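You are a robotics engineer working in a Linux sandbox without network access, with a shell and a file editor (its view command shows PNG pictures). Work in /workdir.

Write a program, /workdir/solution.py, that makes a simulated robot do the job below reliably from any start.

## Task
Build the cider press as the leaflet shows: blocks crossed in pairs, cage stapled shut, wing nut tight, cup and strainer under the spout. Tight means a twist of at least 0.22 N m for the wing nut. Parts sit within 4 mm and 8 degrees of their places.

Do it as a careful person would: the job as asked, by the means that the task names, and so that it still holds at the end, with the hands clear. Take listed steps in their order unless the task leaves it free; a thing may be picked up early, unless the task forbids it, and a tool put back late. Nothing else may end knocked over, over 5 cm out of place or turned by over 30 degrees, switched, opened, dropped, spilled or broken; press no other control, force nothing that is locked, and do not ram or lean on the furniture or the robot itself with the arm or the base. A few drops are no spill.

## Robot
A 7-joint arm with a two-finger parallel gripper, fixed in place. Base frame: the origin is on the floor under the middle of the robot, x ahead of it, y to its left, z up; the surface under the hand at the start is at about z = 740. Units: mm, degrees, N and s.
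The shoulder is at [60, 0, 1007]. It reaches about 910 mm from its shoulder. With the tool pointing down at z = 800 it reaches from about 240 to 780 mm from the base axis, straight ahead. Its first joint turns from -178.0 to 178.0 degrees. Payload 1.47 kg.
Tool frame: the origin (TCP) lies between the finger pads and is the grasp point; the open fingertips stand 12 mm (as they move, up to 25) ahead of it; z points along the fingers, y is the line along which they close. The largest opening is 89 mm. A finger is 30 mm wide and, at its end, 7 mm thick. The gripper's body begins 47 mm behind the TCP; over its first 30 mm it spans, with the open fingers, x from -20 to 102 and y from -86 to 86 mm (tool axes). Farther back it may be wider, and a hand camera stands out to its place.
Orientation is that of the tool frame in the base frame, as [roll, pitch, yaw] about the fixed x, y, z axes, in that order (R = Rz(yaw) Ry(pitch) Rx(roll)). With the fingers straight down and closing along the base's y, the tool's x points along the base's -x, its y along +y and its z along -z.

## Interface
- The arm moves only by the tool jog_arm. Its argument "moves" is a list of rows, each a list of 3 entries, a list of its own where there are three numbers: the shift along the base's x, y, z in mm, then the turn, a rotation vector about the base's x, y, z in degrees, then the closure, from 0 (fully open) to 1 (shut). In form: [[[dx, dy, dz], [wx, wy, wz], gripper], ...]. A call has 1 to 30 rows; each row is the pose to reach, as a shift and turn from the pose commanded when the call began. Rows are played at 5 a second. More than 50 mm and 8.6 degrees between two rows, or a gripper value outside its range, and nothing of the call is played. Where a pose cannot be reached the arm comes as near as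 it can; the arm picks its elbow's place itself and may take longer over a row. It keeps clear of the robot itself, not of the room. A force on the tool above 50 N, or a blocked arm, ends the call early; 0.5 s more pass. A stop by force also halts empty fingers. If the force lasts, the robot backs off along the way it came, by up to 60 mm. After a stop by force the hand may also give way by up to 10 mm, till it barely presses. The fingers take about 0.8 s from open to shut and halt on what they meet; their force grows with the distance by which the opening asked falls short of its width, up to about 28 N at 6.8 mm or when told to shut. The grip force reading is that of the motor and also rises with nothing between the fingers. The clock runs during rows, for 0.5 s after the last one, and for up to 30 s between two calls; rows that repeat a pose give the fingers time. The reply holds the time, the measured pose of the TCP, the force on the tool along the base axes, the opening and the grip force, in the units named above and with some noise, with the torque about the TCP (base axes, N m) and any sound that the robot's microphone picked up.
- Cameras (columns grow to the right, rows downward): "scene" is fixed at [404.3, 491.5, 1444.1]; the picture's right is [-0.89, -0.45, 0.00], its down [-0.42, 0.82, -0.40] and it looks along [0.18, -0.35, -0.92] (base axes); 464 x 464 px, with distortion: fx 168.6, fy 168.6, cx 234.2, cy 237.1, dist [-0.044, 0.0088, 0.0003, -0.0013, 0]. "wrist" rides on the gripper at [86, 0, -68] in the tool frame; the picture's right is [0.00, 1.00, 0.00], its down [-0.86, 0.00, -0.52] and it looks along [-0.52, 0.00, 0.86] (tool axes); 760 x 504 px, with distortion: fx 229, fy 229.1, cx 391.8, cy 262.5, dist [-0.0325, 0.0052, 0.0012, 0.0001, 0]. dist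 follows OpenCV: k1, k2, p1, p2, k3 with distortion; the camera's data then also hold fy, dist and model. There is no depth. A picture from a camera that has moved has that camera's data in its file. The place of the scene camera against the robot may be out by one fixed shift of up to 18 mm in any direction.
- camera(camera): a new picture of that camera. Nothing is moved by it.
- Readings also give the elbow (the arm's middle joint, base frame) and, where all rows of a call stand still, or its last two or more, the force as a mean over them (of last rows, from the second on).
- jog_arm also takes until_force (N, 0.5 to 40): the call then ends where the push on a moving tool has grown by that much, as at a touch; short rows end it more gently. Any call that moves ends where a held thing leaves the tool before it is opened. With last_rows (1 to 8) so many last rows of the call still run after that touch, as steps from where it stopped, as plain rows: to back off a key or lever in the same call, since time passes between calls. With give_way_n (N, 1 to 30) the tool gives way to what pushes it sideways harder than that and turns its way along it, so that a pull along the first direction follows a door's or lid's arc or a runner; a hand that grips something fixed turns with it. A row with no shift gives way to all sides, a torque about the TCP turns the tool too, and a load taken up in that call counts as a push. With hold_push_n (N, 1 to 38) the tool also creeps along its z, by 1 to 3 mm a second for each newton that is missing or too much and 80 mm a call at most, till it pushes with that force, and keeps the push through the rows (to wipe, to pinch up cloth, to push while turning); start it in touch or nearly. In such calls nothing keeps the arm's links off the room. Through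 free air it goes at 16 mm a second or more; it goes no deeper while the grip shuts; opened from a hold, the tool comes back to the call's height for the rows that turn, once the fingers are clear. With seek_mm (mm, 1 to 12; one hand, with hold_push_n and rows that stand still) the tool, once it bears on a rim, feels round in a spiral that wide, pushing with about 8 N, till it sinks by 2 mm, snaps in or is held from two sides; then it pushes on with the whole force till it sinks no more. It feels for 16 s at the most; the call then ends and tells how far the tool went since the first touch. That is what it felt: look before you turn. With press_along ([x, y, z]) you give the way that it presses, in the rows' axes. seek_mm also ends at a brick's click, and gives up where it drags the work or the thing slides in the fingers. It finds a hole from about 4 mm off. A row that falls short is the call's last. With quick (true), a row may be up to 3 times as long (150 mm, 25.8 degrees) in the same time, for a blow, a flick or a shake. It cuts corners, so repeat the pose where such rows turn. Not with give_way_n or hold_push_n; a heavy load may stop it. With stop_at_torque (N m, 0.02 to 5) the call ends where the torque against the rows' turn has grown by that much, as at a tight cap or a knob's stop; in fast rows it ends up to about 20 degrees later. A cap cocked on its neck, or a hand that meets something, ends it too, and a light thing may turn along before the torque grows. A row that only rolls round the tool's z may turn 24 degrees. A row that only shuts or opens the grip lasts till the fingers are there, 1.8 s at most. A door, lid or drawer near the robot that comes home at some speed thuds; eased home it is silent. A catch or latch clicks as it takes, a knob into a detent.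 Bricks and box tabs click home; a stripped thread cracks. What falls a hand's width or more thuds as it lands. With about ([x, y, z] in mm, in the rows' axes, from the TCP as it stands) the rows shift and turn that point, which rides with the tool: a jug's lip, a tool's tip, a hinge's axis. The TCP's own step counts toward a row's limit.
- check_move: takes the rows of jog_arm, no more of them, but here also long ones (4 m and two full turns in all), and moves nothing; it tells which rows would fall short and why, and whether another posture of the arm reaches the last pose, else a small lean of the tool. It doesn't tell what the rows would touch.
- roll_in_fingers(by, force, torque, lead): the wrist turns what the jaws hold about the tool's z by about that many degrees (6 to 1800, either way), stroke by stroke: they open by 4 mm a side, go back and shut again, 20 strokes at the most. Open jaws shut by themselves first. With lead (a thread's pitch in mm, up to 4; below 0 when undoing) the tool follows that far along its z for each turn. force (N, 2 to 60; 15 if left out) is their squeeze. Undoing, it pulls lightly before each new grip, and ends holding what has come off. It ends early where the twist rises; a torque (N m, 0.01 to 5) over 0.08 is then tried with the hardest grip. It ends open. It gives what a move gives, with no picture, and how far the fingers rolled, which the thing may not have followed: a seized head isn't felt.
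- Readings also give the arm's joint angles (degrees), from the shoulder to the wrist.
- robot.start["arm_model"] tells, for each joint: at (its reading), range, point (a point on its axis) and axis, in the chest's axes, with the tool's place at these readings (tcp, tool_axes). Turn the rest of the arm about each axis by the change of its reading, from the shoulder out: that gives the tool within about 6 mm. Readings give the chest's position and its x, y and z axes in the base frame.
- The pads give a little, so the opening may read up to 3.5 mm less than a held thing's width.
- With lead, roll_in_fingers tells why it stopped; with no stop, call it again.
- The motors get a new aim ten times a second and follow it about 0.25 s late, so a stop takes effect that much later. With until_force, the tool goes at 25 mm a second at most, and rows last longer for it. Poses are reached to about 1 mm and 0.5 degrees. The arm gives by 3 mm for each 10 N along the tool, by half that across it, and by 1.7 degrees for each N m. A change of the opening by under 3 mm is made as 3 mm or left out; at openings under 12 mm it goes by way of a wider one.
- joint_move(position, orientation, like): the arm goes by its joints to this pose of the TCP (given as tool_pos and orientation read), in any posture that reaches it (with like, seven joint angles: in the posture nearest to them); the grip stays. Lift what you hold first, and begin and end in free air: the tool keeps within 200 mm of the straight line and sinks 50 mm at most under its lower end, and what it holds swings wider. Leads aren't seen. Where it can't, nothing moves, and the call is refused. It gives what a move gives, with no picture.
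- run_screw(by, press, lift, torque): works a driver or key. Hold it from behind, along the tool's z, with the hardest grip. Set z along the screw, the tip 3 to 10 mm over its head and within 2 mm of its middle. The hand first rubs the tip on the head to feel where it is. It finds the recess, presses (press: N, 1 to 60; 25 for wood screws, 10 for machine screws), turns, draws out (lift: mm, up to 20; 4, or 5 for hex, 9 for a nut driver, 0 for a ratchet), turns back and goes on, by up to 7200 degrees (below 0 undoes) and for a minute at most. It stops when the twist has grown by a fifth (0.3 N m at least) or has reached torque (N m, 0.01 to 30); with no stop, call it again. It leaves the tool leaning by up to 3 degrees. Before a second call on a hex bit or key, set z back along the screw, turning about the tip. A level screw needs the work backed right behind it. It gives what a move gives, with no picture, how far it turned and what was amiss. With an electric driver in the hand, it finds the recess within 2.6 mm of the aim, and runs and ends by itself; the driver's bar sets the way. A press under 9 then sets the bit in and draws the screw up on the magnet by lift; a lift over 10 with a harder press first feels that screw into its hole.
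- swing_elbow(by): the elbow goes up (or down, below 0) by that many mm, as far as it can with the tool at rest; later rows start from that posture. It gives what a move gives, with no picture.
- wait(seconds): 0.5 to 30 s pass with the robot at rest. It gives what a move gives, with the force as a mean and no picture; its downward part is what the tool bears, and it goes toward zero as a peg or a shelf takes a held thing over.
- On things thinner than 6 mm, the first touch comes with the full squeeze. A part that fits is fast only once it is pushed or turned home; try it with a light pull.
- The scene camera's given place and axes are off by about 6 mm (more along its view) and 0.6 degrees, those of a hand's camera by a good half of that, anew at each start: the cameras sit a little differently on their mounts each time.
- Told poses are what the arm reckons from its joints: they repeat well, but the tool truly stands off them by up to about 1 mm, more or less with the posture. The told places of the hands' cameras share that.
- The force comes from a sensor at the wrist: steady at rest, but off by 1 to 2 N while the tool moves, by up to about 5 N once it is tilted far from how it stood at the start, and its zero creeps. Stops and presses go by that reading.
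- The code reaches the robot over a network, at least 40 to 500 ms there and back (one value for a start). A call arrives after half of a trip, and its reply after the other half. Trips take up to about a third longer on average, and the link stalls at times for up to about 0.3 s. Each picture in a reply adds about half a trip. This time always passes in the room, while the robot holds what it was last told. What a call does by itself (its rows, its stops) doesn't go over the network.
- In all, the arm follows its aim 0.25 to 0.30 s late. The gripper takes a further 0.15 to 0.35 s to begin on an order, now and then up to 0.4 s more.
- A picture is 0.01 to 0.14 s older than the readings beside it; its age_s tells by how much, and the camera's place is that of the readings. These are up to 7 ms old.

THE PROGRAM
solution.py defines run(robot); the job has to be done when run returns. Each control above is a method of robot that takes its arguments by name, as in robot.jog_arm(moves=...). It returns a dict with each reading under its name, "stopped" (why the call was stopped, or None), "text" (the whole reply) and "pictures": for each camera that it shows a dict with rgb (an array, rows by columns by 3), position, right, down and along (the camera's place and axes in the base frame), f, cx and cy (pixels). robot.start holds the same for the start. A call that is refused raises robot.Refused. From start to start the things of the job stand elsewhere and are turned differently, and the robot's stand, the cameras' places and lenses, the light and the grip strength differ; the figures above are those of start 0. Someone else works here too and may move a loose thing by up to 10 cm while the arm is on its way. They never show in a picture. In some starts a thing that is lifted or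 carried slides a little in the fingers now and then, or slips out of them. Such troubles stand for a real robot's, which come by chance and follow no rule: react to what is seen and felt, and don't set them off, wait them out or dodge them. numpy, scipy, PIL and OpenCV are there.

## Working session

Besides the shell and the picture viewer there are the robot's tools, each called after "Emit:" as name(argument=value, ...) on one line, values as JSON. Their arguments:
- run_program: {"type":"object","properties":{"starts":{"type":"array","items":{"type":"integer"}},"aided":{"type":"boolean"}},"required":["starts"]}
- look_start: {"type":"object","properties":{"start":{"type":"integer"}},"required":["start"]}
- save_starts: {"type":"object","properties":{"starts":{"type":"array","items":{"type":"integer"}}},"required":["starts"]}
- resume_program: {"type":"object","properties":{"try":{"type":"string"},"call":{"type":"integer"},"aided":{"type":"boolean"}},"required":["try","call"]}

Start 0 reads:
t: 0.0
tool_pos: [370.7, -125.6, 1157.5]
orientation: [-180.0, 0.0, -180.0]
wrist_force: [0.0, 0.0, 0.0]
torque: [0.0, 0.0, 0.0]
finger_gap: 88.8
gripper_force: 0.0
joint angles: [-90.5, -39.9, 40.8, 107.6, 25.6, 103.3, 129.3]
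elbow: [96.0, 157.0, 1257.0]
chest position: [0.1, 0.1, 1007.0]
chest axes: [[1.0, -0.0002, 0.0], [0.0002, 1.0, 0.0], [0.0, 0.0, 1.0]]
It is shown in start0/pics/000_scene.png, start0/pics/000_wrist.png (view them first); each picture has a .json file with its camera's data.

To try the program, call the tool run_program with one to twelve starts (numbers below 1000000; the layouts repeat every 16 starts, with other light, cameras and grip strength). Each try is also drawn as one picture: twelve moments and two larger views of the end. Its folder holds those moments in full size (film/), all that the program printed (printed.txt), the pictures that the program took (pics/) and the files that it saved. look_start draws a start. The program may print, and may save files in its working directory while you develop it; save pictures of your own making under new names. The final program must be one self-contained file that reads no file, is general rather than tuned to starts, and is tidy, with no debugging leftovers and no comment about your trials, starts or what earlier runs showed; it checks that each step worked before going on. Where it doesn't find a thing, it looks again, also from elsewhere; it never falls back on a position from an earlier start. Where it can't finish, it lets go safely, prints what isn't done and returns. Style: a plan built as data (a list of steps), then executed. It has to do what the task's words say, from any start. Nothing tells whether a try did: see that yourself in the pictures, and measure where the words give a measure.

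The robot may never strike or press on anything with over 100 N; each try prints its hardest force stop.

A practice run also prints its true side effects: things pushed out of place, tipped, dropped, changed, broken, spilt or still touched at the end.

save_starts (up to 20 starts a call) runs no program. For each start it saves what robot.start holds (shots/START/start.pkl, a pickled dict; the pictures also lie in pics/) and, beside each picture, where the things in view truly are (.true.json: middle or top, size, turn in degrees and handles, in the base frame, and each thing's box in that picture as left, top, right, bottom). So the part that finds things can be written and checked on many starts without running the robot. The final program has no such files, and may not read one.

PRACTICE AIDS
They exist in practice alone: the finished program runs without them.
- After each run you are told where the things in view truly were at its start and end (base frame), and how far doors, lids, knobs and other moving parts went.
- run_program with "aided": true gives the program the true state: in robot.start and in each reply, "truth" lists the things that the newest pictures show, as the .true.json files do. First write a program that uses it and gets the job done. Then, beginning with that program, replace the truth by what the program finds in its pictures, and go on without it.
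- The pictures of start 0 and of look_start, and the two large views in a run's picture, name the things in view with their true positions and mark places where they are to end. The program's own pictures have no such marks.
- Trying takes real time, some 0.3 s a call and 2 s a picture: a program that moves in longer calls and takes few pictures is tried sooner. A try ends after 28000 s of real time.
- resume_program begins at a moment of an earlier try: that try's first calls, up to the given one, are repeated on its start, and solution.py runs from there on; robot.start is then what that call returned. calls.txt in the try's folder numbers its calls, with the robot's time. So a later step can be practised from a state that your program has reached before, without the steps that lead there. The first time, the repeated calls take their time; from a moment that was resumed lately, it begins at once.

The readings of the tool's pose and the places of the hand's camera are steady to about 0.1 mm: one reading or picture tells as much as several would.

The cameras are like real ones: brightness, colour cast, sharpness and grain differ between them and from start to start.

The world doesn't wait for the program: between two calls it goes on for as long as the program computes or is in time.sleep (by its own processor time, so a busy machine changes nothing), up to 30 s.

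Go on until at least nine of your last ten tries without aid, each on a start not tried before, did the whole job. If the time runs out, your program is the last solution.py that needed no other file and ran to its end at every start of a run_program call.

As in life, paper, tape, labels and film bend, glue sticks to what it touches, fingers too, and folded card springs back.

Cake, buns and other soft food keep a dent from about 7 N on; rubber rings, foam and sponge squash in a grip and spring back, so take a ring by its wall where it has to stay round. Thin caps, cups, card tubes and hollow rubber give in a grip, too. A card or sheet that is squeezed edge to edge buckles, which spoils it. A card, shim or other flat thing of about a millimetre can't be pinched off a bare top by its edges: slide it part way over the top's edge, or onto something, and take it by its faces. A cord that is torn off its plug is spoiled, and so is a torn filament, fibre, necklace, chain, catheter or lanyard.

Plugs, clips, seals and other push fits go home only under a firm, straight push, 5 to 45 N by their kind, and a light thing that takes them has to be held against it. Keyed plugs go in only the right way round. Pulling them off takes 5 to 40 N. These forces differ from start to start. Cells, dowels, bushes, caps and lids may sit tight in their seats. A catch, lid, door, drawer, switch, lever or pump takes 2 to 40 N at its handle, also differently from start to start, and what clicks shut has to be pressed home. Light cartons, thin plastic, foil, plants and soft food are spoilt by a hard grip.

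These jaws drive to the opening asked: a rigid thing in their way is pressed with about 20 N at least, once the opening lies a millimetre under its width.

```bash
cd /workdir; ls -laR . | head -60; nproc; free -g; python3 -c "import cv2, scipy, numpy; print(cv2.__version__, scipy.__version__, numpy.__version__)"
```

```text
.:
total 16
drwxr-xr-x  4 agent agent 4096 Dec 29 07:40 .
drwxr-xr-x 22 root  root  4096 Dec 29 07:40 ..
drwxr-xr-x  2 agent agent 4096 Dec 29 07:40 pics
drwxr-xr-x  3 agent agent 4096 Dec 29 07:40 start0

./pics:
total 8
drwxr-xr-x 2 agent agent 4096 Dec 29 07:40 .
drwxr-xr-x 4 agent agent 4096 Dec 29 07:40 ..

./start0:
total 12
drwxr-xr-x 3 agent agent 4096 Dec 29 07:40 .
drwxr-xr-x 4 agent agent 4096 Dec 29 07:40 ..
drwxr-xr-x 2 agent agent 4096 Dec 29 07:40 pics

./start0/pics:
total 772
drwxr-xr-x 2 agent agent   4096 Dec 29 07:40 .
drwxr-xr-x 3 agent agent   4096 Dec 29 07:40 ..
-rw-r--r-- 1 agent agent    274 Jan  1  1970 000_scene.json
-rw-r--r-- 1 agent agent 312284 Jan  1  1970 000_scene.png
-rw-r--r-- 1 agent agent    273 Jan  1  1970 000_wrist.json
-rw-r--r-- 1 agent agent 455546 Jan  1  1970 000_wrist.png
2
               total        used        free      shared  buff/cache   available
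Mem:               3           0           3           0           0           3
Swap:              0           0           0
4.12.0 1.16.1 2.3.5
```

View /workdir/start0/pics/000_scene.png

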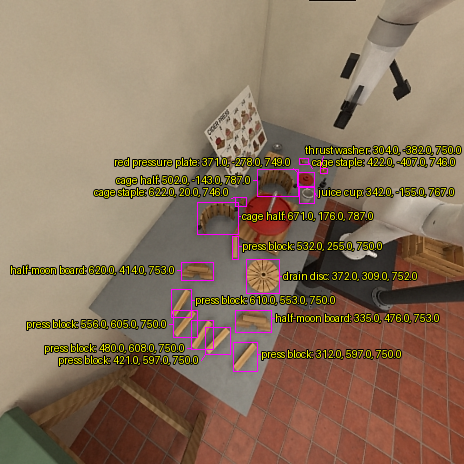

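View /workdir/start0/pics/000_wrist.png

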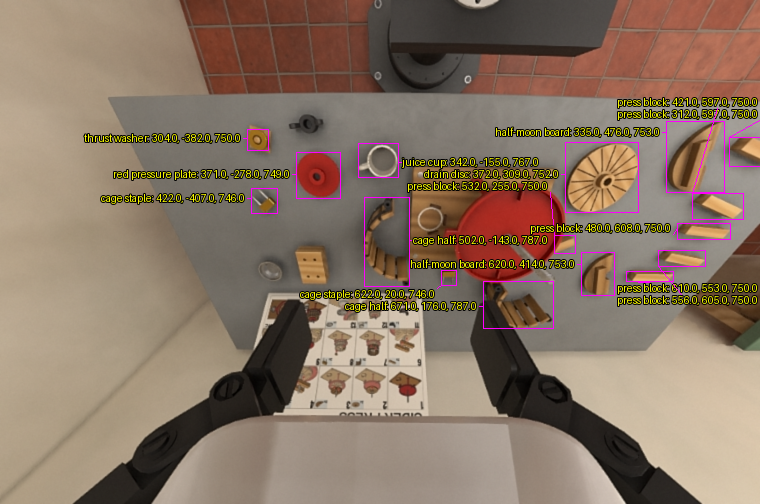

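Emit:
save_starts(starts=[0,1,2,3,4,5,6,7,8,9,10,11,12,13,14,15])

```text
shots/0: start.pkl, pics/000_scene.true.json, pics/000_wrist.true.json
shots/1: start.pkl, pics/000_scene.true.json, pics/000_wrist.true.json
shots/2: start.pkl, pics/000_scene.true.json, pics/000_wrist.true.json
shots/3: start.pkl, pics/000_scene.true.json, pics/000_wrist.true.json
shots/4: start.pkl, pics/000_scene.true.json, pics/000_wrist.true.json
shots/5: start.pkl, pics/000_scene.true.json, pics/000_wrist.true.json
shots/6: start.pkl, pics/000_scene.true.json, pics/000_wrist.true.json
shots/7: start.pkl, pics/000_scene.true.json, pics/000_wrist.true.json
shots/8: start.pkl, pics/000_scene.true.json, pics/000_wrist.true.json
shots/9: start.pkl, pics/000_scene.true.json, pics/000_wrist.true.json
shots/10: start.pkl, pics/000_scene.true.json, pics/000_wrist.true.json
shots/11: start.pkl, pics/000_scene.true.json, pics/000_wrist.true.json
shots/12: start.pkl, pics/000_scene.true.json, pics/000_wrist.true.json
shots/13: start.pkl, pics/000_scene.true.json, pics/000_wrist.true.json
shots/14: start.pkl, pics/000_scene.true.json, pics/000_wrist.true.json
shots/15: start.pkl, pics/000_scene.true.json, pics/000_wrist.true.json
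```

```bash
cd /workdir; cat start0/pics/*.json; ls -R shots | head -30
```

```text
{"position": [404.3, 491.5, 1444.1], "right": [-0.8906, -0.4548, 0.0], "down": [-0.4175, 0.8176, -0.3965], "along": [0.1804, -0.3531, -0.918], "f": 168.6, "cx": 234.2, "cy": 237.1, "fy": 168.6, "dist": [-0.044, 0.0088, 0.0003, -0.0013, 0], "model": "radial", "age_s": 0.077}{"position": [283.5, -125.5, 1226.2], "right": [0.0012, 1.0, -0.0002], "down": [0.8554, -0.001, 0.5181], "along": [0.5181, -0.0008, -0.8554], "f": 229.0, "cx": 391.8, "cy": 262.5, "fy": 229.1, "dist": [-0.0325, 0.0052, 0.0012, 0.0001, 0], "model": "radial", "age_s": 0.022}shots:
0
1
10
11
12
13
14
15
2
3
4
5
6
7
8
9

shots/0:
pics
start.pkl

shots/0/pics:
000_scene.json
000_scene.png
000_scene.true.json
000_wrist.json
000_wrist.png
000_wrist.true.json
```

```bash
cd /workdir; cat shots/0/pics/000_wrist.true.json; echo; cat shots/0/pics/000_scene.true.json | head -c 3000; echo; python3 -c "
import pickle
d=pickle.load(open('shots/0/start.pkl','rb'))
for k,v in d.items():
    if k=='pictures':
        for kk,vv in v.items(): print(kk,{a:(b if a!='rgb' else b.shape) for a,b in vv.items()})
    else: print(k,':',v)
"
```

```text
{"time_s": 0.0, "things": [{"name": "drain disc", "centre": [372.0, 309.0, 752.0], "size": [136.0, 136.0, 24.0], "yaw": -131.0, "tilt": 0, "foot_top_z": [740.0, 764.0], "box": [565, 142, 638, 212]}, {"name": "half-moon board", "centre": [335.0, 476.0, 753.0], "size": [65.0, 132.0, 26.0], "yaw": -71.0, "tilt": 0, "foot_top_z": [740.0, 766.0], "box": [666, 121, 724, 192]}, {"name": "half-moon board", "centre": [620.0, 414.0, 753.0], "size": [65.0, 132.0, 26.0], "yaw": -69.0, "tilt": 0, "foot_top_z": [740.0, 766.0], "box": [581, 252, 614, 295]}, {"name": "press block", "centre": [312.0, 597.0, 750.0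], "size": [100.0, 22.0, 20.0], "yaw": -106.0, "tilt": 0, "foot_top_z": [740.0, 760.0], "box": [729, 137, 790, 166]}, {"name": "press block", "centre": [610.0, 553.0, 750.0], "size": [100.0, 22.0, 20.0], "yaw": 90.0, "tilt": 0, "foot_top_z": [740.0, 760.0], "box": [626, 271, 673, 281]}, {"name": "press block", "centre": [532.0, 255.0, 750.0], "size": [100.0, 22.0, 20.0], "yaw": 117.0, "tilt": 0, "foot_top_z": [740.0, 760.0], "box": [554, 235, 575, 253]}, {"name": "press block", "centre": [480.0, 608.0, 750.0], "size": [100.0, 22.0, 20.0], "yaw": -95.0, "tilt": 0, "foot_top_z": [740.0, 760.0], "box": [677, 223, 730, 239]}, {"name": "press block", "centre": [556.0, 605.0, 750.0], "size": [100.0, 22.0, 20.0], "yaw": -100.0, "tilt": 0, "foot_top_z": [740.0, 760.0], "box": [658, 250, 705, 266]}, {"name": "press block", "centre": [421.0, 597.0, 750.0], "size": [100.0, 22.0, 20.0], "yaw": -108.0, "tilt": 0, "foot_top_z": [740.0, 760.0], "box": [692, 193, 743, 219]}, {"name": "cage half", "centre": [671.0, 176.0, 787.0], "size": [75.0, 195.0, 94.0], "yaw": -32.0, "tilt": 0, "foot_top_z": [740.0, 834.0], "box": [483, 281, 553, 328]}, {"name": "cage half", "centre": [502.0, -143.0, 787.0], "size": [75.0, 195.0, 94.0], "yaw": -77.0, "tilt": 0, "foot_top_z": [740.0, 834.0], "box": [364, 197, 409, 286]}, {"name": "cage staple", "centre": [622.0, 20.0, 746.0], "size": [36.0, 12.0, 43.0], "yaw": -90.0, "tilt": 90, "foot_top_z": [740.0, 752.0], "box": [441, 270, 456, 285]}, {"name": "cage staple", "centre": [422.0, -407.0, 746.0], "size": [36.0, 12.0, 43.0], "yaw": 127.0, "tilt": 90, "foot_top_z": [740.0, 752.0], "box": [251, 188, 277, 213]}, {"name": "red pressure plate", "centre": [371.0, -278.0, 749.0], "size": [88.0, 88.0, 18.0], "yaw": 67.0, "tilt": 0, "foot_top_z": [740.0, 758.0],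 "box": [296, 152, 340, 198]}, {"name": "thrust washer", "centre": [304.0, -382.0, 750.0], "size": [36.0, 36.0, 5.0], "yaw": -106.0, "tilt": 0, "foot_top_z": [748.0, 753.0], "box": [247, 129, 268, 150]}, {"name": "juice cup", "centre": [342.0, -155.0, 767.0], "size": [77.0, 54.0, 54.0], "yaw": -73.0, "tilt": 0, "foot_top_z": [740.0, 794.0], "box": [358, 143, 398, 177]}]}
{"time_s": 0.0, "things": [{"name": "drain disc", "centre": [372.0, 309.0, 752.0], "size": [136.0, 136.0, 24.0], "yaw": -131.0, "tilt": 0, "foot_top_z": [740.0, 764.0], "box": [246, 259, 279, 293]}, {"name": "half-moon board", "centre": [335.0, 476.0, 753.0], "size": [65.0, 132.0, 26.0], "yaw": -71.0, "tilt": 0, "foot_top_z": [740.0, 766.0], "box": [235, 310, 271, 332]}, {"name": "half-moon board", "centre": [620.0, 414.0, 753.0], "size": [65.0, 132.0, 26.0], "yaw": -69.0, "tilt": 0, "foot_top_z": [740.0, 766.0], "box": [181, 262, 213, 280]}, {"name": "press block", "centre": [312.0, 597.0, 750.0], "size": [100.0, 22.0, 20.0], "yaw": -106.0, "tilt": 0, "foot_top_z": [740.0, 760.0], "box": [233, 342, 257, 371]}, {"name": "press block", "centre": [610.0, 553.0, 750.0], "size": [100.0, 22.0, 20.0], "yaw": 90.0, "tilt": 0, "foot_top_z": [740.0, 760.0], "box": [171, 289, 191, 317]}, {"name": "press block", "centre": [532.0, 255.0, 750.0], "size": [100.0, 22.0, 20.0], "yaw": 117.0, "tilt": 0, "foot_top_z": [740.0, 760.0], "box": [232, 236, 238, 259]}, {"name": "press block", "centre": [480.0, 608.0, 750.0], "size": [100.0, 22.0, 20.0], "yaw": -95.0, "tilt": 0, "foot_top_z": [740.0, 760.0], "box": [191, 320, 213, 349]}, {"name": "press block", "centre": [556.0, 605.0, 750.0], "size": [100.0, 22.0, 20.0], "yaw": -100.0, "tilt": 0, "foot_top_z": [740.0, 760.0], "box": [173, 310, 197, 337]}, {"name": "press block",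 "centre": [421.0, 597.0, 750.0], "size": [100.0, 22.0, 20.0], "yaw": -108.0, "tilt": 0, "foot_top_z": [740.0, 760.0], "box": [205, 327, 230, 354]}, {"name": "cage half", "centre": [671.0, 176.0, 787.0], "size": [75.0, 195.0, 94.0], "yaw": -32.0, "tilt": 0, "foot_top_z": [740.0, 834.0], "box": [197, 202, 238, 234]}, {"name": "cage half", "centre": [502.0, -143.0, 787.0], "size": [75.0, 195.0, 94.0], "yaw": -77.0, "tilt": 0, "foot_top_z": [740.0, 834.0], "box": [257, 169, 298, 196]}, {"name": "cage staple", "centre": [622.0, 20.0, 746.0], "size": [36.0, 12.0, 43.0], "yaw": -90.0, "tilt": 90, "foot_top_z": [740.0, 752.0], "box": [235, 197, 246, 206]}, {"name": "cage staple", "centre": [422.0, -407.0, 746.0], "size": [36.0, 12.0, 43.0], "yaw": 127.0, "tilt": 90, "foot_top_z": [740.0, 752.0], "box": [299, 158, 308, 164]}, {"name": "red pressure plate", "centre": [371.0, -278.0, 749.0], "size": [88.0, 88.0, 18.0], "yaw": 67.0, "tilt": 0, "foot_top_z": [740.0, 758.0], "box": [297, 172, 314, 186]}, {"name": "thrust washer", "centre": [304.0, -382.0, 750.0], "size": [36.0, 36.0, 5.0], "yaw": -106.0, "tilt": 0, "foot_top_z": [748.0, 753.0], "box": [320, 168, 327, 173]}, {"name": "juice cup", "centre": [342.0, -155.0, 767.0], "size": [77.0, 54.0, 54.0], "yaw": -73.0, "tilt": 0, "foot_top_z": [740.0, 794.0], "box": [299, 187, 314, 203]}]}
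stopped : None
text : t: 0.0
tool_pos: [370.7, -125.6, 1157.5]
orientation: [-180.0, 0.0, -180.0]
wrist_force: [0.0, 0.0, 0.0]
torque: [0.0, 0.0, 0.0]
finger_gap: 88.8
gripper_force: 0.0
joint angles: [-90.5, -39.9, 40.8, 107.6, 25.6, 103.3, 129.3]
elbow: [96.0, 157.0, 1257.0]
chest position: [0.1, 0.1, 1007.0]
chest axes: [[1.0, -0.0002, 0.0], [0.0002, 1.0, 0.0], [0.0, 0.0, 1.0]]
t : 0.0
tool_pos : [370.7, -125.6, 1157.5]
orientation : [-180.0, 0.0, -180.0]
wrist_force : [0.0, 0.0, 0.0]
torque : [0.0, 0.0, 0.0]
finger_gap : 88.8
gripper_force : 0.0
joint angles : [-90.5, -39.9, 40.8, 107.6, 25.6, 103.3, 129.3]
elbow : [96.0, 157.0, 1257.0]
chest position : [0.1, 0.1, 1007.0]
chest axes : [[1.0, -0.0002, 0.0], [0.0002, 1.0, 0.0], [0.0, 0.0, 1.0]]
scene {'position': array([ 404.3,  491.5, 1444.1]), 'right': array([-0.8906, -0.4548,  0.    ]), 'down': array([-0.4175,  0.8176, -0.3965]), 'along': array([ 0.1804, -0.3531, -0.918 ]), 'f': 168.6, 'cx': 234.2, 'cy': 237.1, 'fy': 168.6, 'dist': array([-0.044 ,  0.0088,  0.0003, -0.0013,  0.    ]), 'model': 'radial', 'age_s': 0.077, 'rgb': (464, 464, 3)}
wrist {'position': array([ 283.5, -125.5, 1226.2]), 'right': array([ 1.2e-03,  1.0e+00, -2.0e-04]), 'down': array([ 0.8554, -0.001 ,  0.5181]), 'along': array([ 5.181e-01, -8.000e-04, -8.554e-01]), 'f': 229.0, 'cx': 391.8, 'cy': 262.5, 'fy': 229.1, 'dist': array([-0.0325,  0.0052,  0.0012,  0.0001,  0.    ]), 'model': 'radial', 'age_s': 0.022, 'rgb': (504, 760, 3)}
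arm_model : {'at': [-90.49, -39.95, 40.82, 107.63, 25.6, 103.34, 129.31], 'range': [[-175.0, 175.0], [-116.0, 118.0], [-175.0, 175.0], [-3.0, 181.0], [-175.0, 175.0], [-95.0, 178.0], [-175.0, 175.0]], 'point': [[60.0, 0.0, 0.0], [60.0, 0.0, 0.0], [61.6, 188.1, 224.6], [95.7, 157.4, 250.1], [322.5, -66.7, 397.3], [322.5, -66.7, 397.3], [370.7, -125.5, 300.3]], 'axis': [[0.0, 0.0, 1.0], [1.0, -0.0086, 0.0], [0.0055, 0.6421, 0.7666], [0.761, 0.4946, -0.4197], [0.6166, -0.7527, 0.231], [0.7735, 0.6339, 0.0008], [0.0007, 0.0003, -1.0]], 'slides': [False, False, False, False, False, False, False], 'tcp': [370.8, -125.4, 150.5], 'tool_axes': [[-1.0, -0.0005, -0.0007], [-0.0005, 1.0, 0.0003], [0.0007, 0.0003, -1.0]]}
```

View /workdir/shots/0/pics/000_wrist.png

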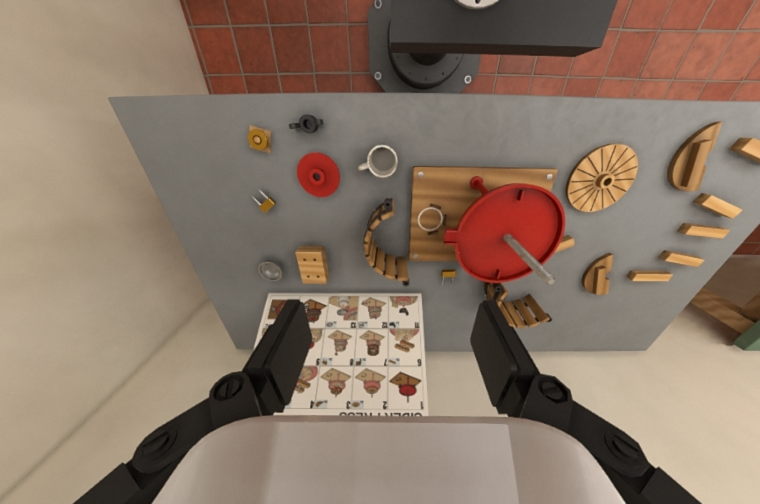

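```bash
cd /workdir; mkdir -p view; python3 -c "
import cv2, numpy as np
for g in range(4):
    ims=[cv2.imread(f'shots/{i}/pics/000_wrist.png') for i in range(4*g,4*g+4)]
    cv2.imwrite(f'view/w{g}.png',np.vstack([np.hstack(ims[:2]),np.hstack(ims[2:])]))
ims=[cv2.imread(f'shots/{i}/pics/000_scene.png') for i in range(16)]
cv2.imwrite('view/s.png',np.vstack([np.hstack(ims[4*r:4*r+4]) for r in range(4)]))
import json,pickle
for i in range(16):
    d=pickle.load(open(f'shots/{i}/start.pkl','rb'))
    print(i,d['tool_pos'],d['orientation'],d['joint angles'],d['chest position'],d['pictures']['wrist']['f'],d['pictures']['scene']['position'])
    t={}
    for c in ('wrist','scene'):
        for th in json.load(open(f'shots/{i}/pics/000_{c}.true.json'))['things']:
            t[(th['name'],tuple(th['centre']))]=th
    for k in sorted(t): print('    ',k[0],t[k]['centre'],t[k]['size'],t[k]['yaw'],t[k]['tilt'],t[k]['foot_top_z'], {a:b for a,b in t[k].items() if a not in ('name','centre','size','yaw','tilt','foot_top_z','box')} or '') if i<4 else None
"
```

```text
0 [370.7, -125.6, 1157.5] [-180.0, 0.0, -180.0] [-90.5, -39.9, 40.8, 107.6, 25.6, 103.3, 129.3] [0.1, 0.1, 1007.0] 229.0 [ 404.3  491.5 1444.1]
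     cage half [502.0, -143.0, 787.0] [75.0, 195.0, 94.0] -77.0 0 [740.0, 834.0] 
     cage half [671.0, 176.0, 787.0] [75.0, 195.0, 94.0] -32.0 0 [740.0, 834.0] 
     cage staple [422.0, -407.0, 746.0] [36.0, 12.0, 43.0] 127.0 90 [740.0, 752.0] 
     cage staple [622.0, 20.0, 746.0] [36.0, 12.0, 43.0] -90.0 90 [740.0, 752.0] 
     drain disc [372.0, 309.0, 752.0] [136.0, 136.0, 24.0] -131.0 0 [740.0, 764.0] 
     half-moon board [335.0, 476.0, 753.0] [65.0, 132.0, 26.0] -71.0 0 [740.0, 766.0] 
     half-moon board [620.0, 414.0, 753.0] [65.0, 132.0, 26.0] -69.0 0 [740.0, 766.0] 
     juice cup [342.0, -155.0, 767.0] [77.0, 54.0, 54.0] -73.0 0 [740.0, 794.0] 
     press block [312.0, 597.0, 750.0] [100.0, 22.0, 20.0] -106.0 0 [740.0, 760.0] 
     press block [421.0, 597.0, 750.0] [100.0, 22.0, 20.0] -108.0 0 [740.0, 760.0] 
     press block [480.0, 608.0, 750.0] [100.0, 22.0, 20.0] -95.0 0 [740.0, 760.0] 
     press block [532.0, 255.0, 750.0] [100.0, 22.0, 20.0] 117.0 0 [740.0, 760.0] 
     press block [556.0, 605.0, 750.0] [100.0, 22.0, 20.0] -100.0 0 [740.0, 760.0] 
     press block [610.0, 553.0, 750.0] [100.0, 22.0, 20.0] 90.0 0 [740.0, 760.0] 
     red pressure plate [371.0, -278.0, 749.0] [88.0, 88.0, 18.0] 67.0 0 [740.0, 758.0] 
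     thrust washer [304.0, -382.0, 750.0] [36.0, 36.0, 5.0] -106.0 0 [748.0, 753.0] 
1 [388.3, 48.4, 1175.9] [180.0, -0.1, 179.9] [68.8, -34.8, -37.0, 104.5, -20.7, 103.7, -148.1] [0.2, 0.1, 1007.1] 229.0 [  59.8 -638.6 1447.5]
     cage half [343.0, -310.0, 787.0] [75.0, 195.0, 94.0] 81.0 0 [740.0, 834.0] 
     cage half [583.0, -61.0, 787.0] [75.0, 195.0, 94.0] 7.0 0 [740.0, 834.0] 
     cage staple [397.0, -522.0, 746.0] [36.0, 12.0, 43.0] -135.0 90 [740.0, 752.0] 
     cage staple [565.0, -389.0, 746.0] [36.0, 12.0, 43.0] 120.0 90 [740.0, 752.0] 
     drain disc [272.0, 129.0, 752.0] [136.0, 136.0, 24.0] -13.0 0 [740.0, 764.0] 
     half-moon board [279.0, 286.0, 753.0] [65.0, 132.0, 26.0] -88.0 0 [740.0, 766.0] 
     half-moon board [463.0, 490.0, 753.0] [65.0, 132.0, 26.0] 130.0 0 [740.0, 766.0] 
     juice cup [255.0, -135.0, 767.0] [77.0, 54.0, 54.0] 142.0 0 [740.0, 794.0] 
     press block [276.0, 412.0, 750.0] [100.0, 22.0, 20.0] -179.0 0 [740.0, 760.0] 
     press block [295.0, 508.0, 750.0] [100.0, 22.0, 20.0] -2.0 0 [740.0, 760.0] 
     press block [482.0, 367.0, 750.0] [100.0, 22.0, 20.0] -26.0 0 [740.0, 760.0] 
     press block [519.0, 147.0, 750.0] [100.0, 22.0, 20.0] -18.0 0 [740.0, 760.0] 
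     press block [706.0, 310.0, 750.0] [100.0, 22.0, 20.0] -3.0 0 [740.0, 760.0] 
     press block [707.0, 161.0, 750.0] [100.0, 22.0, 20.0] -166.0 0 [740.0, 760.0] 
     red pressure plate [527.0, -581.0, 749.0] [88.0, 88.0, 18.0] 40.0 0 [740.0, 758.0] 
     thrust washer [297.0, -582.0, 750.0] [36.0, 36.0, 5.0] -121.0 0 [748.0, 753.0] 
2 [389.2, -42.2, 1180.6] [-179.9, 0.1, -180.0] [66.7, -41.0, -41.4, 102.6, -27.3, 108.3, -156.2] [0.0, -0.2, 1007.1] 229.0 [ 227.2  638.9 1446.2]
     cage half [528.0, -160.0, 787.0] [75.0, 195.0, 94.0] 109.0 0 [740.0, 834.0] 
     cage half [683.0, 264.0, 787.0] [75.0, 195.0, 94.0] 76.0 0 [740.0, 834.0] 
     cage staple [471.0, -403.0, 746.0] [36.0, 12.0, 43.0] -178.0 90 [740.0, 752.0] 
     cage staple [650.0, 35.0, 746.0] [36.0, 12.0, 43.0] 141.0 90 [740.0, 752.0] 
     drain disc [299.0, 283.0, 752.0] [136.0, 136.0, 24.0] -154.0 0 [740.0, 764.0] 
     half-moon board [494.0, 277.0, 753.0] [65.0, 132.0, 26.0] 46.0 0 [740.0, 766.0] 
     half-moon board [674.0, 545.0, 753.0] [65.0, 132.0, 26.0] -151.0 0 [740.0, 766.0] 
     juice cup [319.0, 41.0, 767.0] [77.0, 54.0, 54.0] 15.0 0 [740.0, 794.0] 
     press block [285.0, 547.0, 750.0] [100.0, 22.0, 20.0] 83.0 0 [740.0, 760.0] 
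     press block [341.0, 470.0, 750.0] [100.0, 22.0, 20.0] -89.0 0 [740.0, 760.0] 
     press block [373.0, 656.0, 750.0] [100.0, 22.0, 20.0] 32.0 0 [740.0, 760.0] 
     press block [469.0, 466.0, 750.0] [100.0, 22.0, 20.0] 153.0 0 [740.0, 760.0] 
     press block [479.0, 567.0, 750.0] [100.0, 22.0, 20.0] 4.0 0 [740.0, 760.0] 
     press block [633.0, 378.0, 750.0] [100.0, 22.0, 20.0] -175.0 0 [740.0, 760.0] 
     red pressure plate [359.0, -312.0, 749.0] [88.0, 88.0, 18.0] -178.0 0 [740.0, 758.0] 
     thrust washer [389.0, -448.0, 750.0] [36.0, 36.0, 5.0] -68.0 0 [748.0, 753.0] 
3 [365.8, 140.9, 1120.9] [-179.9, -0.1, -179.9] [68.2, -32.0, -30.1, 116.0, -15.4, 92.4, -138.6] [-0.0, -0.3, 1007.0] 229.0 [ 398.6 -634.7 1447.9]
     cage half [494.0, -190.0, 787.0] [75.0, 195.0, 94.0] -69.0 0 [740.0, 834.0] 
     cage half [662.0, 184.0, 787.0] [75.0, 195.0, 94.0] -25.0 0 [740.0, 834.0] 
     cage staple [238.0, -500.0, 746.0] [36.0, 12.0, 43.0] 26.0 90 [740.0, 752.0] 
     cage staple [421.0, -491.0, 746.0] [36.0, 12.0, 43.0] 108.0 90 [740.0, 752.0] 
     drain disc [293.0, 224.0, 752.0] [136.0, 136.0, 24.0] 19.0 0 [740.0, 764.0] 
     half-moon board [283.0, 392.0, 753.0] [65.0, 132.0, 26.0] -94.0 0 [740.0, 766.0] 
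     half-moon board [471.0, 368.0, 753.0] [65.0, 132.0, 26.0] 130.0 0 [740.0, 766.0] 
     juice cup [309.0, -224.0, 767.0] [77.0, 54.0, 54.0] -138.0 0 [740.0, 794.0] 
     press block [247.0, 520.0, 750.0] [100.0, 22.0, 20.0] -108.0 0 [740.0, 760.0] 
     press block [303.0, 613.0, 750.0] [100.0, 22.0, 20.0] -89.0 0 [740.0, 760.0] 
     press block [345.0, 498.0, 750.0] [100.0, 22.0, 20.0] -37.0 0 [740.0, 760.0] 
     press block [503.0, 560.0, 750.0] [100.0, 22.0, 20.0] -85.0 0 [740.0, 760.0] 
     press block [591.0, 557.0, 750.0] [100.0, 22.0, 20.0] 32.0 0 [740.0, 760.0] 
     press block [687.0, 392.0, 750.0] [100.0, 22.0, 20.0] 100.0 0 [740.0, 760.0] 
     red pressure plate [402.0, -354.0, 749.0] [88.0, 88.0, 18.0] 103.0 0 [740.0, 758.0] 
     thrust washer [242.0, -435.0, 750.0] [36.0, 36.0, 5.0] -119.0 0 [748.0, 753.0] 
4 [475.2, -200.3, 1178.7] [180.0, 0.0, -180.0] [-20.2, 0.9, -5.7, 80.8, 0.1, 98.3, 154.2] [0.0, -0.1, 1007.0] 229.0 [  58.7 -488.4 1446.6]
5 [457.5, -200.0, 1112.1] [180.0, 0.0, 179.9] [-36.7, -6.0, 9.3, 99.7, 0.9, 86.2, 152.6] [-0.1, -0.1, 1007.2] 229.0 [  61.3  487.  1449.5]
6 [389.3, -38.6, 1128.6] [180.0, 0.0, 180.0] [-81.0, -47.1, 42.9, 113.4, 30.7, 102.8, 138.9] [-0.1, -0.2, 1007.1] 229.0 [ 227.6  633.5 1290.4]
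7 [397.6, 258.4, 1132.4] [180.0, 0.0, 180.0] [37.9, -8.9, -0.4, 99.4, -0.1, 89.5, -142.5] [0.1, 0.1, 1007.0] 229.0 [ 226.1  494.5 1443.2]
8 [334.2, -216.4, 1124.1] [-179.9, 0.0, 179.9] [-36.2, -23.8, -1.5, 114.3, -0.7, 89.4, 142.5] [0.0, 0.3, 1006.9] 229.0 [ 223.2  486.7 1446.4]
9 [356.4, -397.7, 1142.6] [-179.9, 0.0, 179.9] [-51.5, 5.8, -1.9, 81.1, 0.2, 93.0, 126.7] [-0.2, -0.2, 1006.9] 229.0 [ 395.8  490.7 1444.5]
10 [365.4, 4.9, 1107.8] [180.0, 0.0, 180.0] [60.6, -45.9, -35.9, 121.8, -25.1, 97.3, -149.6] [-0.1, -0.0, 1007.0] 229.0 [ 396.7  493.  1443.5]
11 [455.6, 83.2, 1130.1] [-180.0, 0.0, 180.0] [99.5, -39.7, -57.4, 101.6, -33.2, 100.5, -137.5] [-0.1, -0.1, 1006.9] 229.0 [ 224.5  491.3 1444.2]
12 [368.1, 67.9, 1183.8] [-179.9, 0.0, 180.0] [87.0, -44.0, -39.0, 103.8, -27.9, 110.6, -133.9] [0.2, -0.0, 1007.0] 229.0 [  60.1  643.1 1445.6]
13 [306.9, 345.8, 1155.7] [-179.9, -0.1, 179.9] [53.1, -7.8, 1.2, 94.3, 0.2, 93.6, -125.6] [0.0, -0.1, 1007.0] 229.0 [  59.7 -636.6 1448.9]
14 [392.9, -244.2, 1094.7] [180.0, 0.0, 180.0] [-39.0, -12.5, 2.4, 109.2, 0.5, 83.3, 143.3] [0.1, 0.0, 1007.1] 229.0 [ 224.2 -639.2 1285.2]
15 [422.1, 255.9, 1178.2] [180.0, 0.0, -180.0] [33.6, -2.7, 1.6, 84.9, 0.1, 97.8, -144.8] [0.0, 0.1, 1007.1] 229.0 [ 228.3 -635.4 1449. ]
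```

View /workdir/view/w0.png

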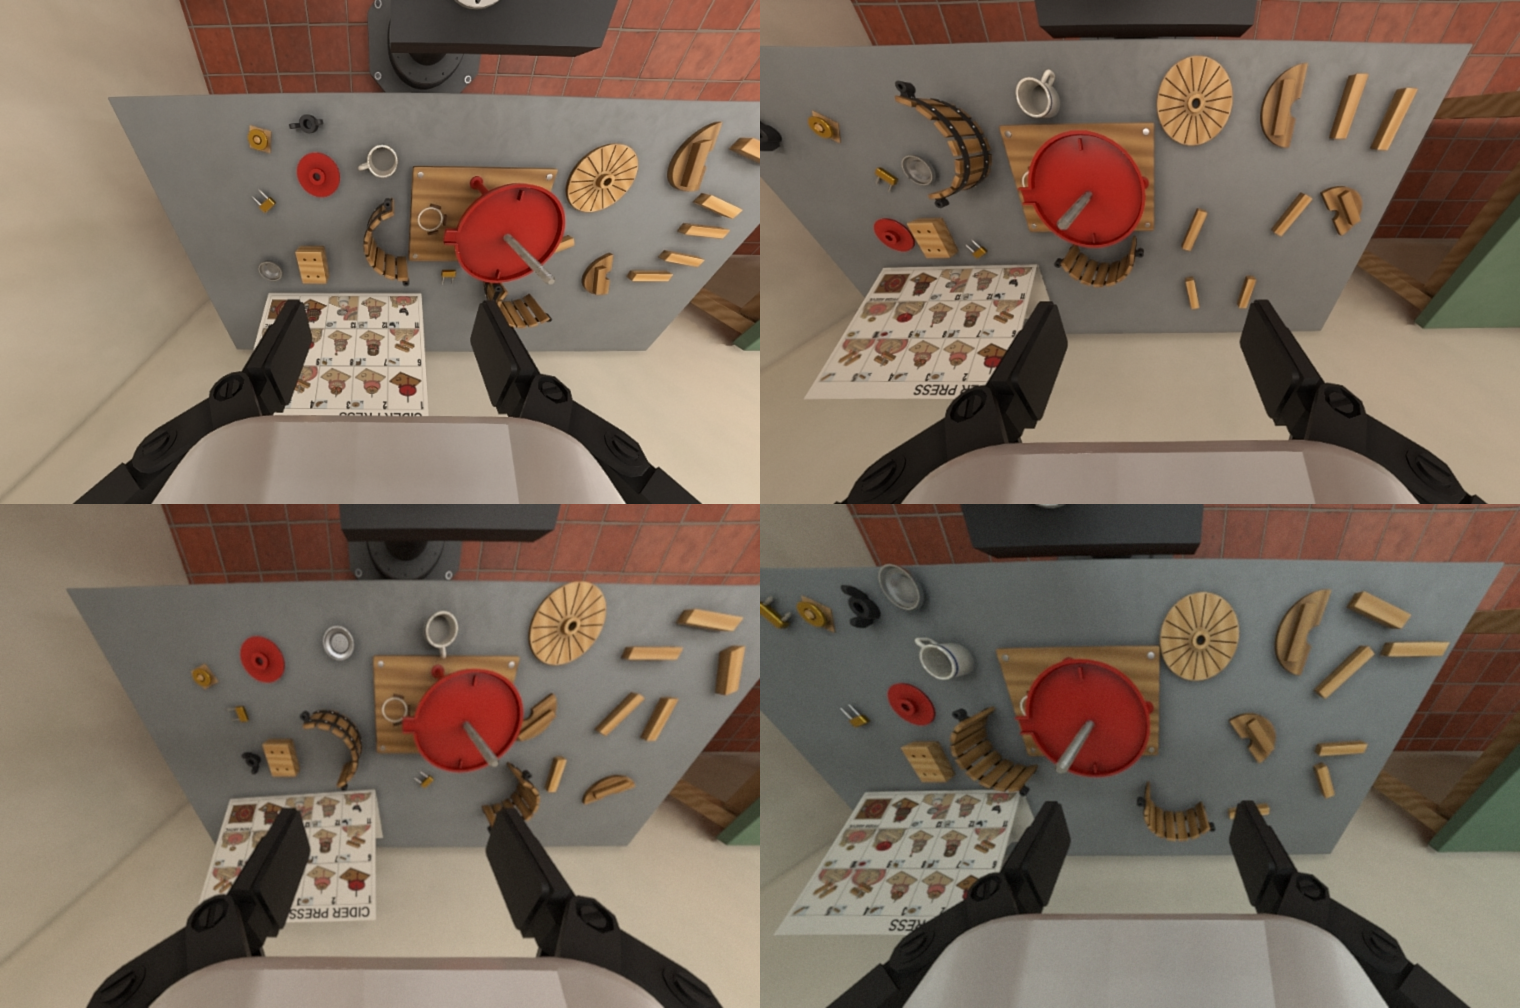

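Emit:
look_start(start=1)

```text
t: 0.0
tool_pos: [388.3, 48.4, 1175.9]
orientation: [180.0, -0.1, 179.9]
wrist_force: [0.0, 0.0, 0.0]
torque: [0.0, 0.0, 0.0]
finger_gap: 88.8
gripper_force: 0.0
joint angles: [68.8, -34.8, -37.0, 104.5, -20.7, 103.7, -148.1]
elbow: [40.9, -135.1, 1272.0]
chest position: [0.2, 0.1, 1007.1]
chest axes: [[1.0, -0.0002, 0.0], [0.0002, 1.0, 0.0], [0.0, 0.0, 1.0]]
pictures: runs/002_start1/pics/000_scene.png, runs/002_start1/pics/000_wrist.png
```

View /workdir/view/w1.png

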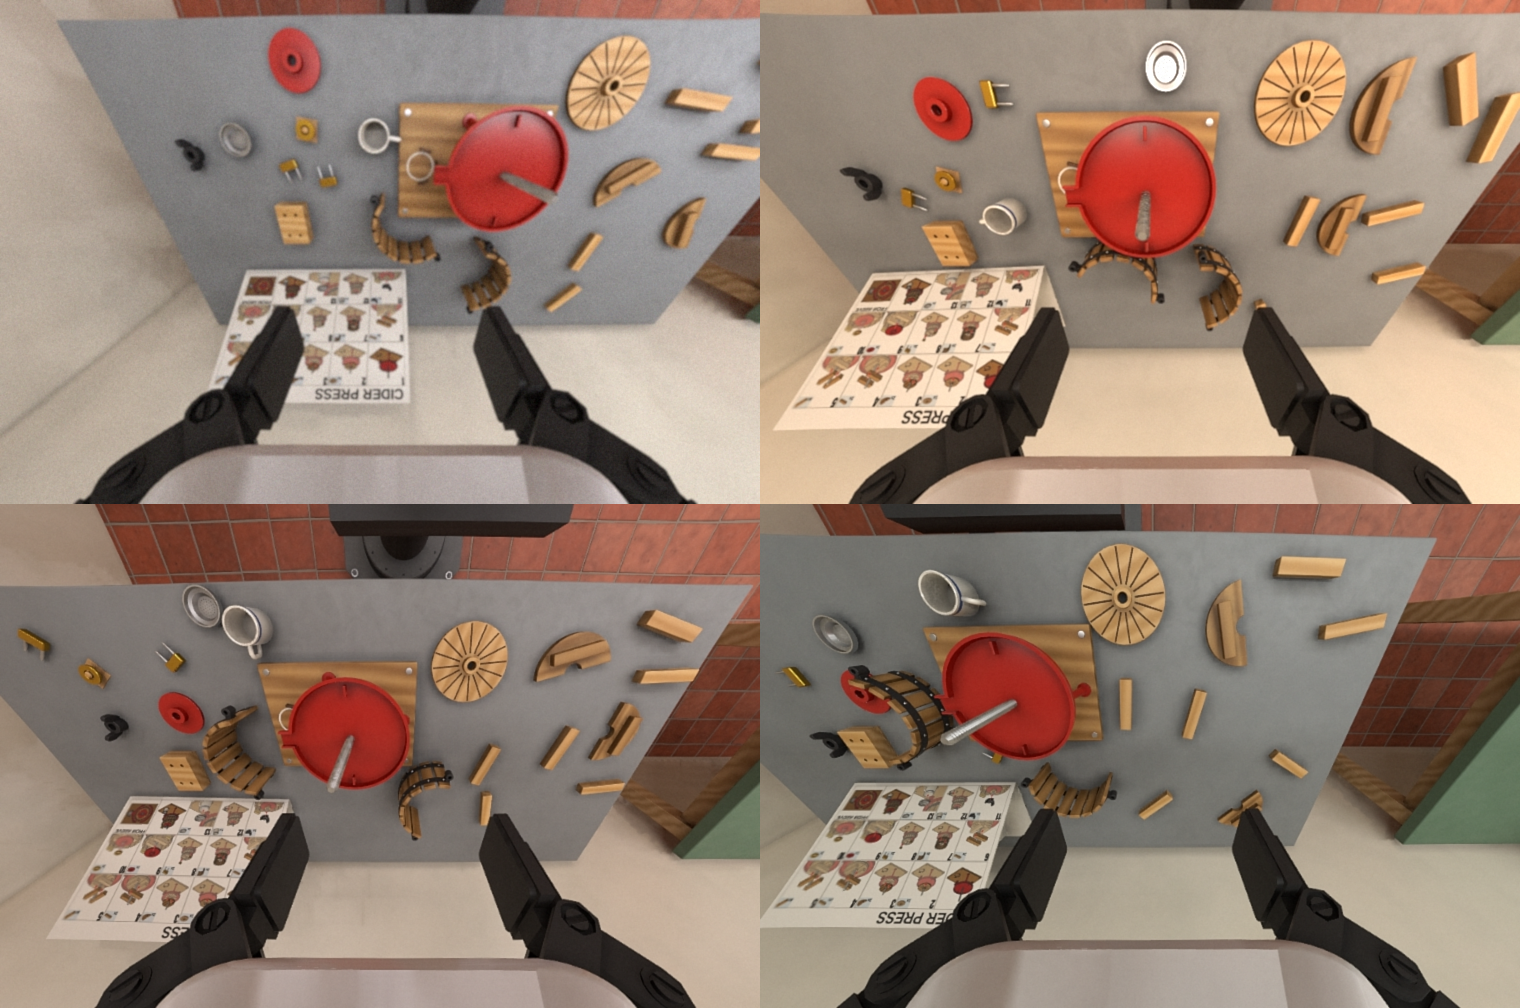

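View /workdir/view/w2.png

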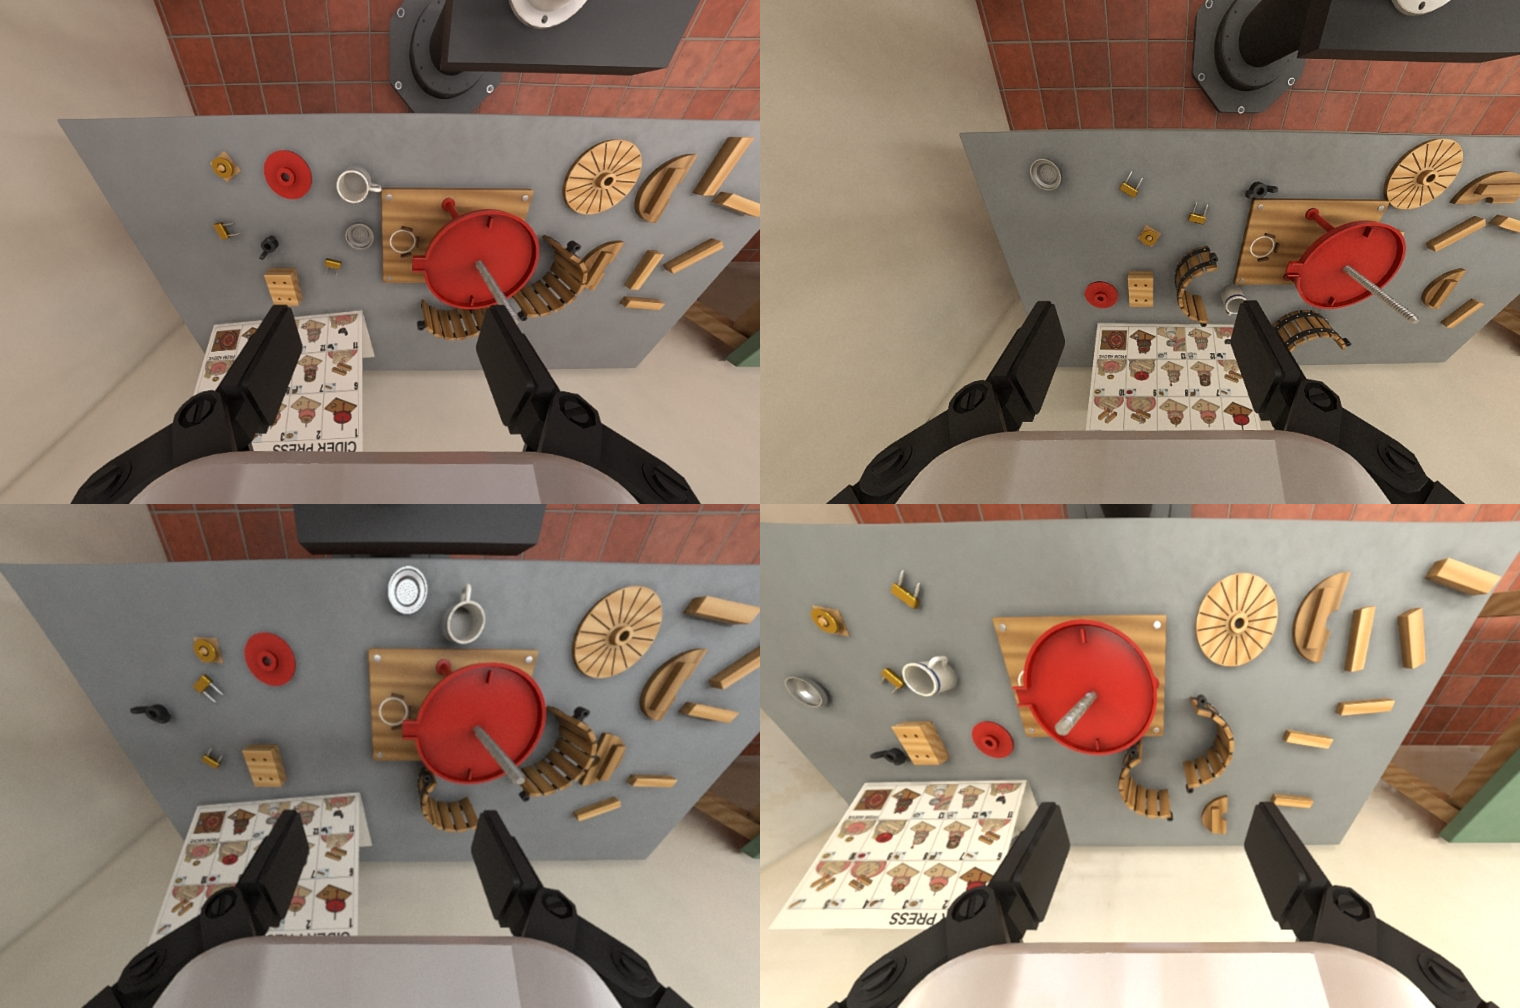

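View /workdir/view/w3.png

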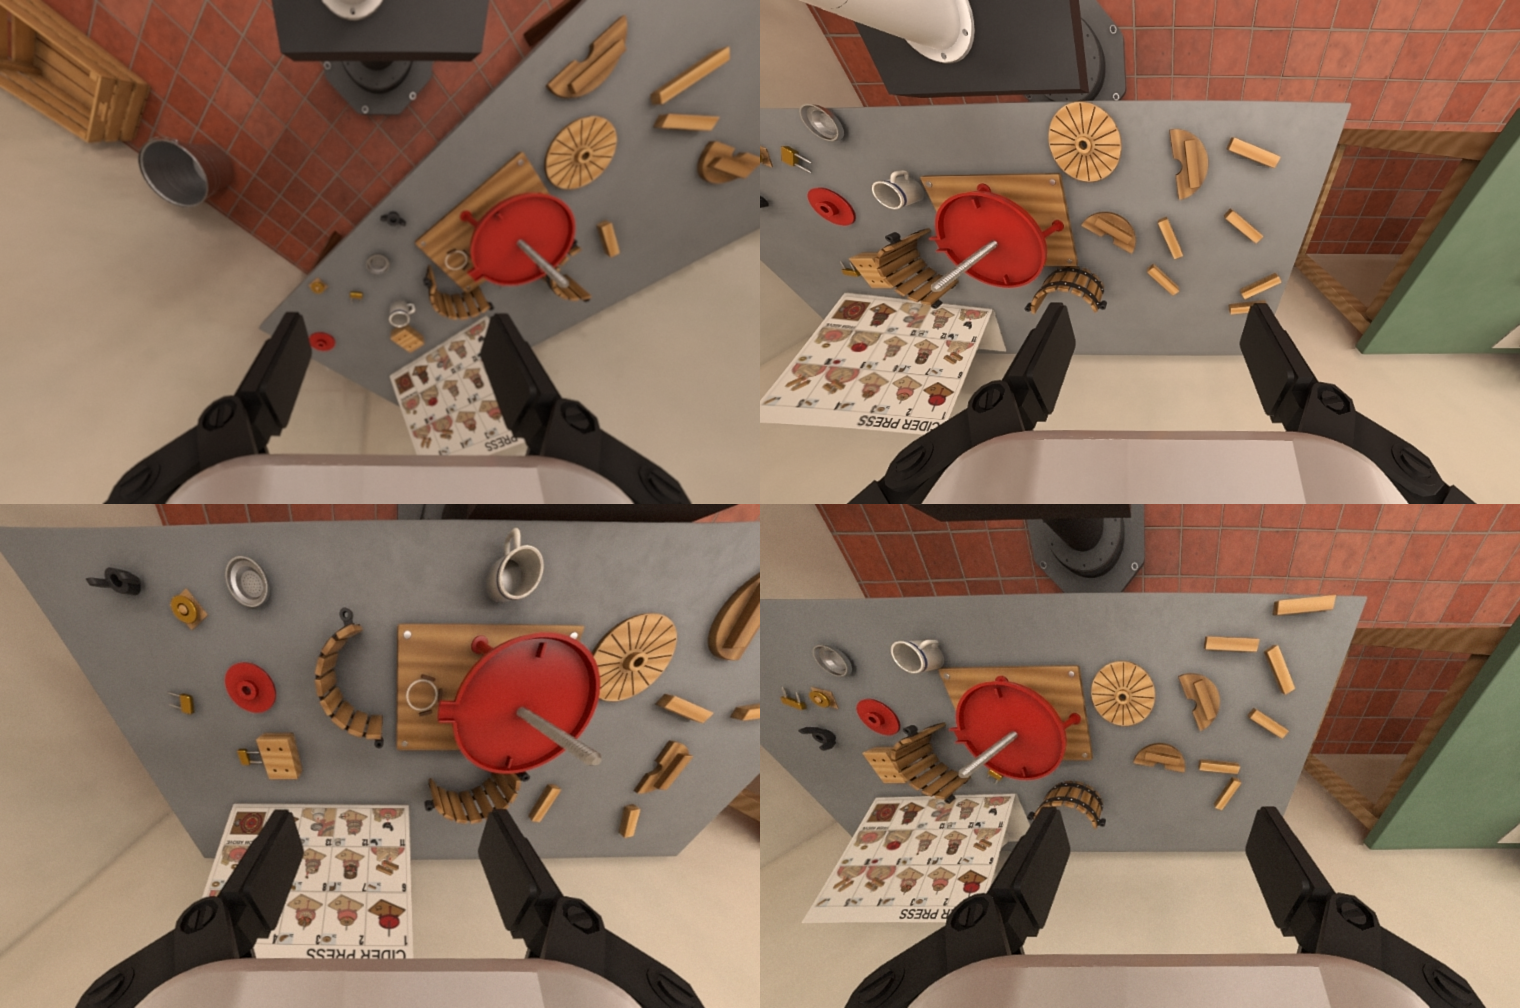

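```bash
cd /workdir; mkdir -p dev; cat > dev/base.py <<'EOF'
import numpy as np, cv2, pickle, json
from scipy.spatial.transform import Rotation as Rot

def rot_of(rpy):
    return Rot.from_euler('xyz', rpy, degrees=True).as_matrix()
def rpy_of(R):
    return Rot.from_matrix(R).as_euler('xyz', degrees=True)
def rz(a): return Rot.from_euler('z', a, degrees=True).as_matrix()
def ry(a): return Rot.from_euler('y', a, degrees=True).as_matrix()
def rx(a): return Rot.from_euler('x', a, degrees=True).as_matrix()
DOWN = np.diag([-1., 1., -1.])

class Arm:
    def __init__(s, robot):
        s.r = robot; s.last = robot.start; s.grip = 0.0; s.n = 0
    @property
    def p(s): return np.array(s.last['tool_pos'], float)
    @property
    def R(s): return rot_of(s.last['orientation'])
    def go(s, p, R=None, grip=None, step=40., astep=8., **kw):
        if grip is not None: s.grip = grip
        for _ in range(6):
            d = np.asarray(p, float) - s.p
            w = np.zeros(3) if R is None else Rot.from_matrix(R @ s.R.T).as_rotvec(degrees=True)
            n = int(max(1, np.ceil(np.linalg.norm(d)/step), np.ceil(np.linalg.norm(w)/astep)))
            rows = [[list(map(float, d*k/n)), list(map(float, w*k/n)), s.grip] for k in range(1, min(n, 30)+1)]
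            s.last = s.r.jog_arm(moves=rows, **kw)
            if n <= 30 or s.last['stopped']: break
        return s.last
    def snap(s, name, cam='wrist'):
        r = s.r.camera(camera=cam)
        pic = r['pictures'][cam]
        pickle.dump({'pic': pic, 'r': {k: v for k, v in r.items() if k != 'pictures'}, 'last': {k: v for k, v in s.last.items() if k != 'pictures'}}, open(name + '.pkl', 'wb'))
        return r
EOF
cat dev/base.py > solution.py; cat >> solution.py <<'EOF'

def run(robot):
    a = Arm(robot)
    print(robot.start.get('truth'))
    r = a.go([450, -250, 1150], DOWN)
    print(r['text']); print({k: v for k, v in r.items() if k not in ('pictures', 'text')}, list(r.get('pictures', {})))
    r = a.snap('l0'); print(r['text']); print(list(r))
    for i, (p, pitch) in enumerate([([600, -250, 1080], -25), ([640, -250, 1020], -30), ([660, -150, 1010], -30), ([660, -350, 1010], -30), ([650, -150, 930], -30), ([650, -250, 930], -30), ([650, -350, 930], -30)]):
        r = a.go(p, ry(pitch) @ DOWN)
        print(r['text'])
        a.snap('l%d' % (i+1))
EOF
```

```text
(no output)
```

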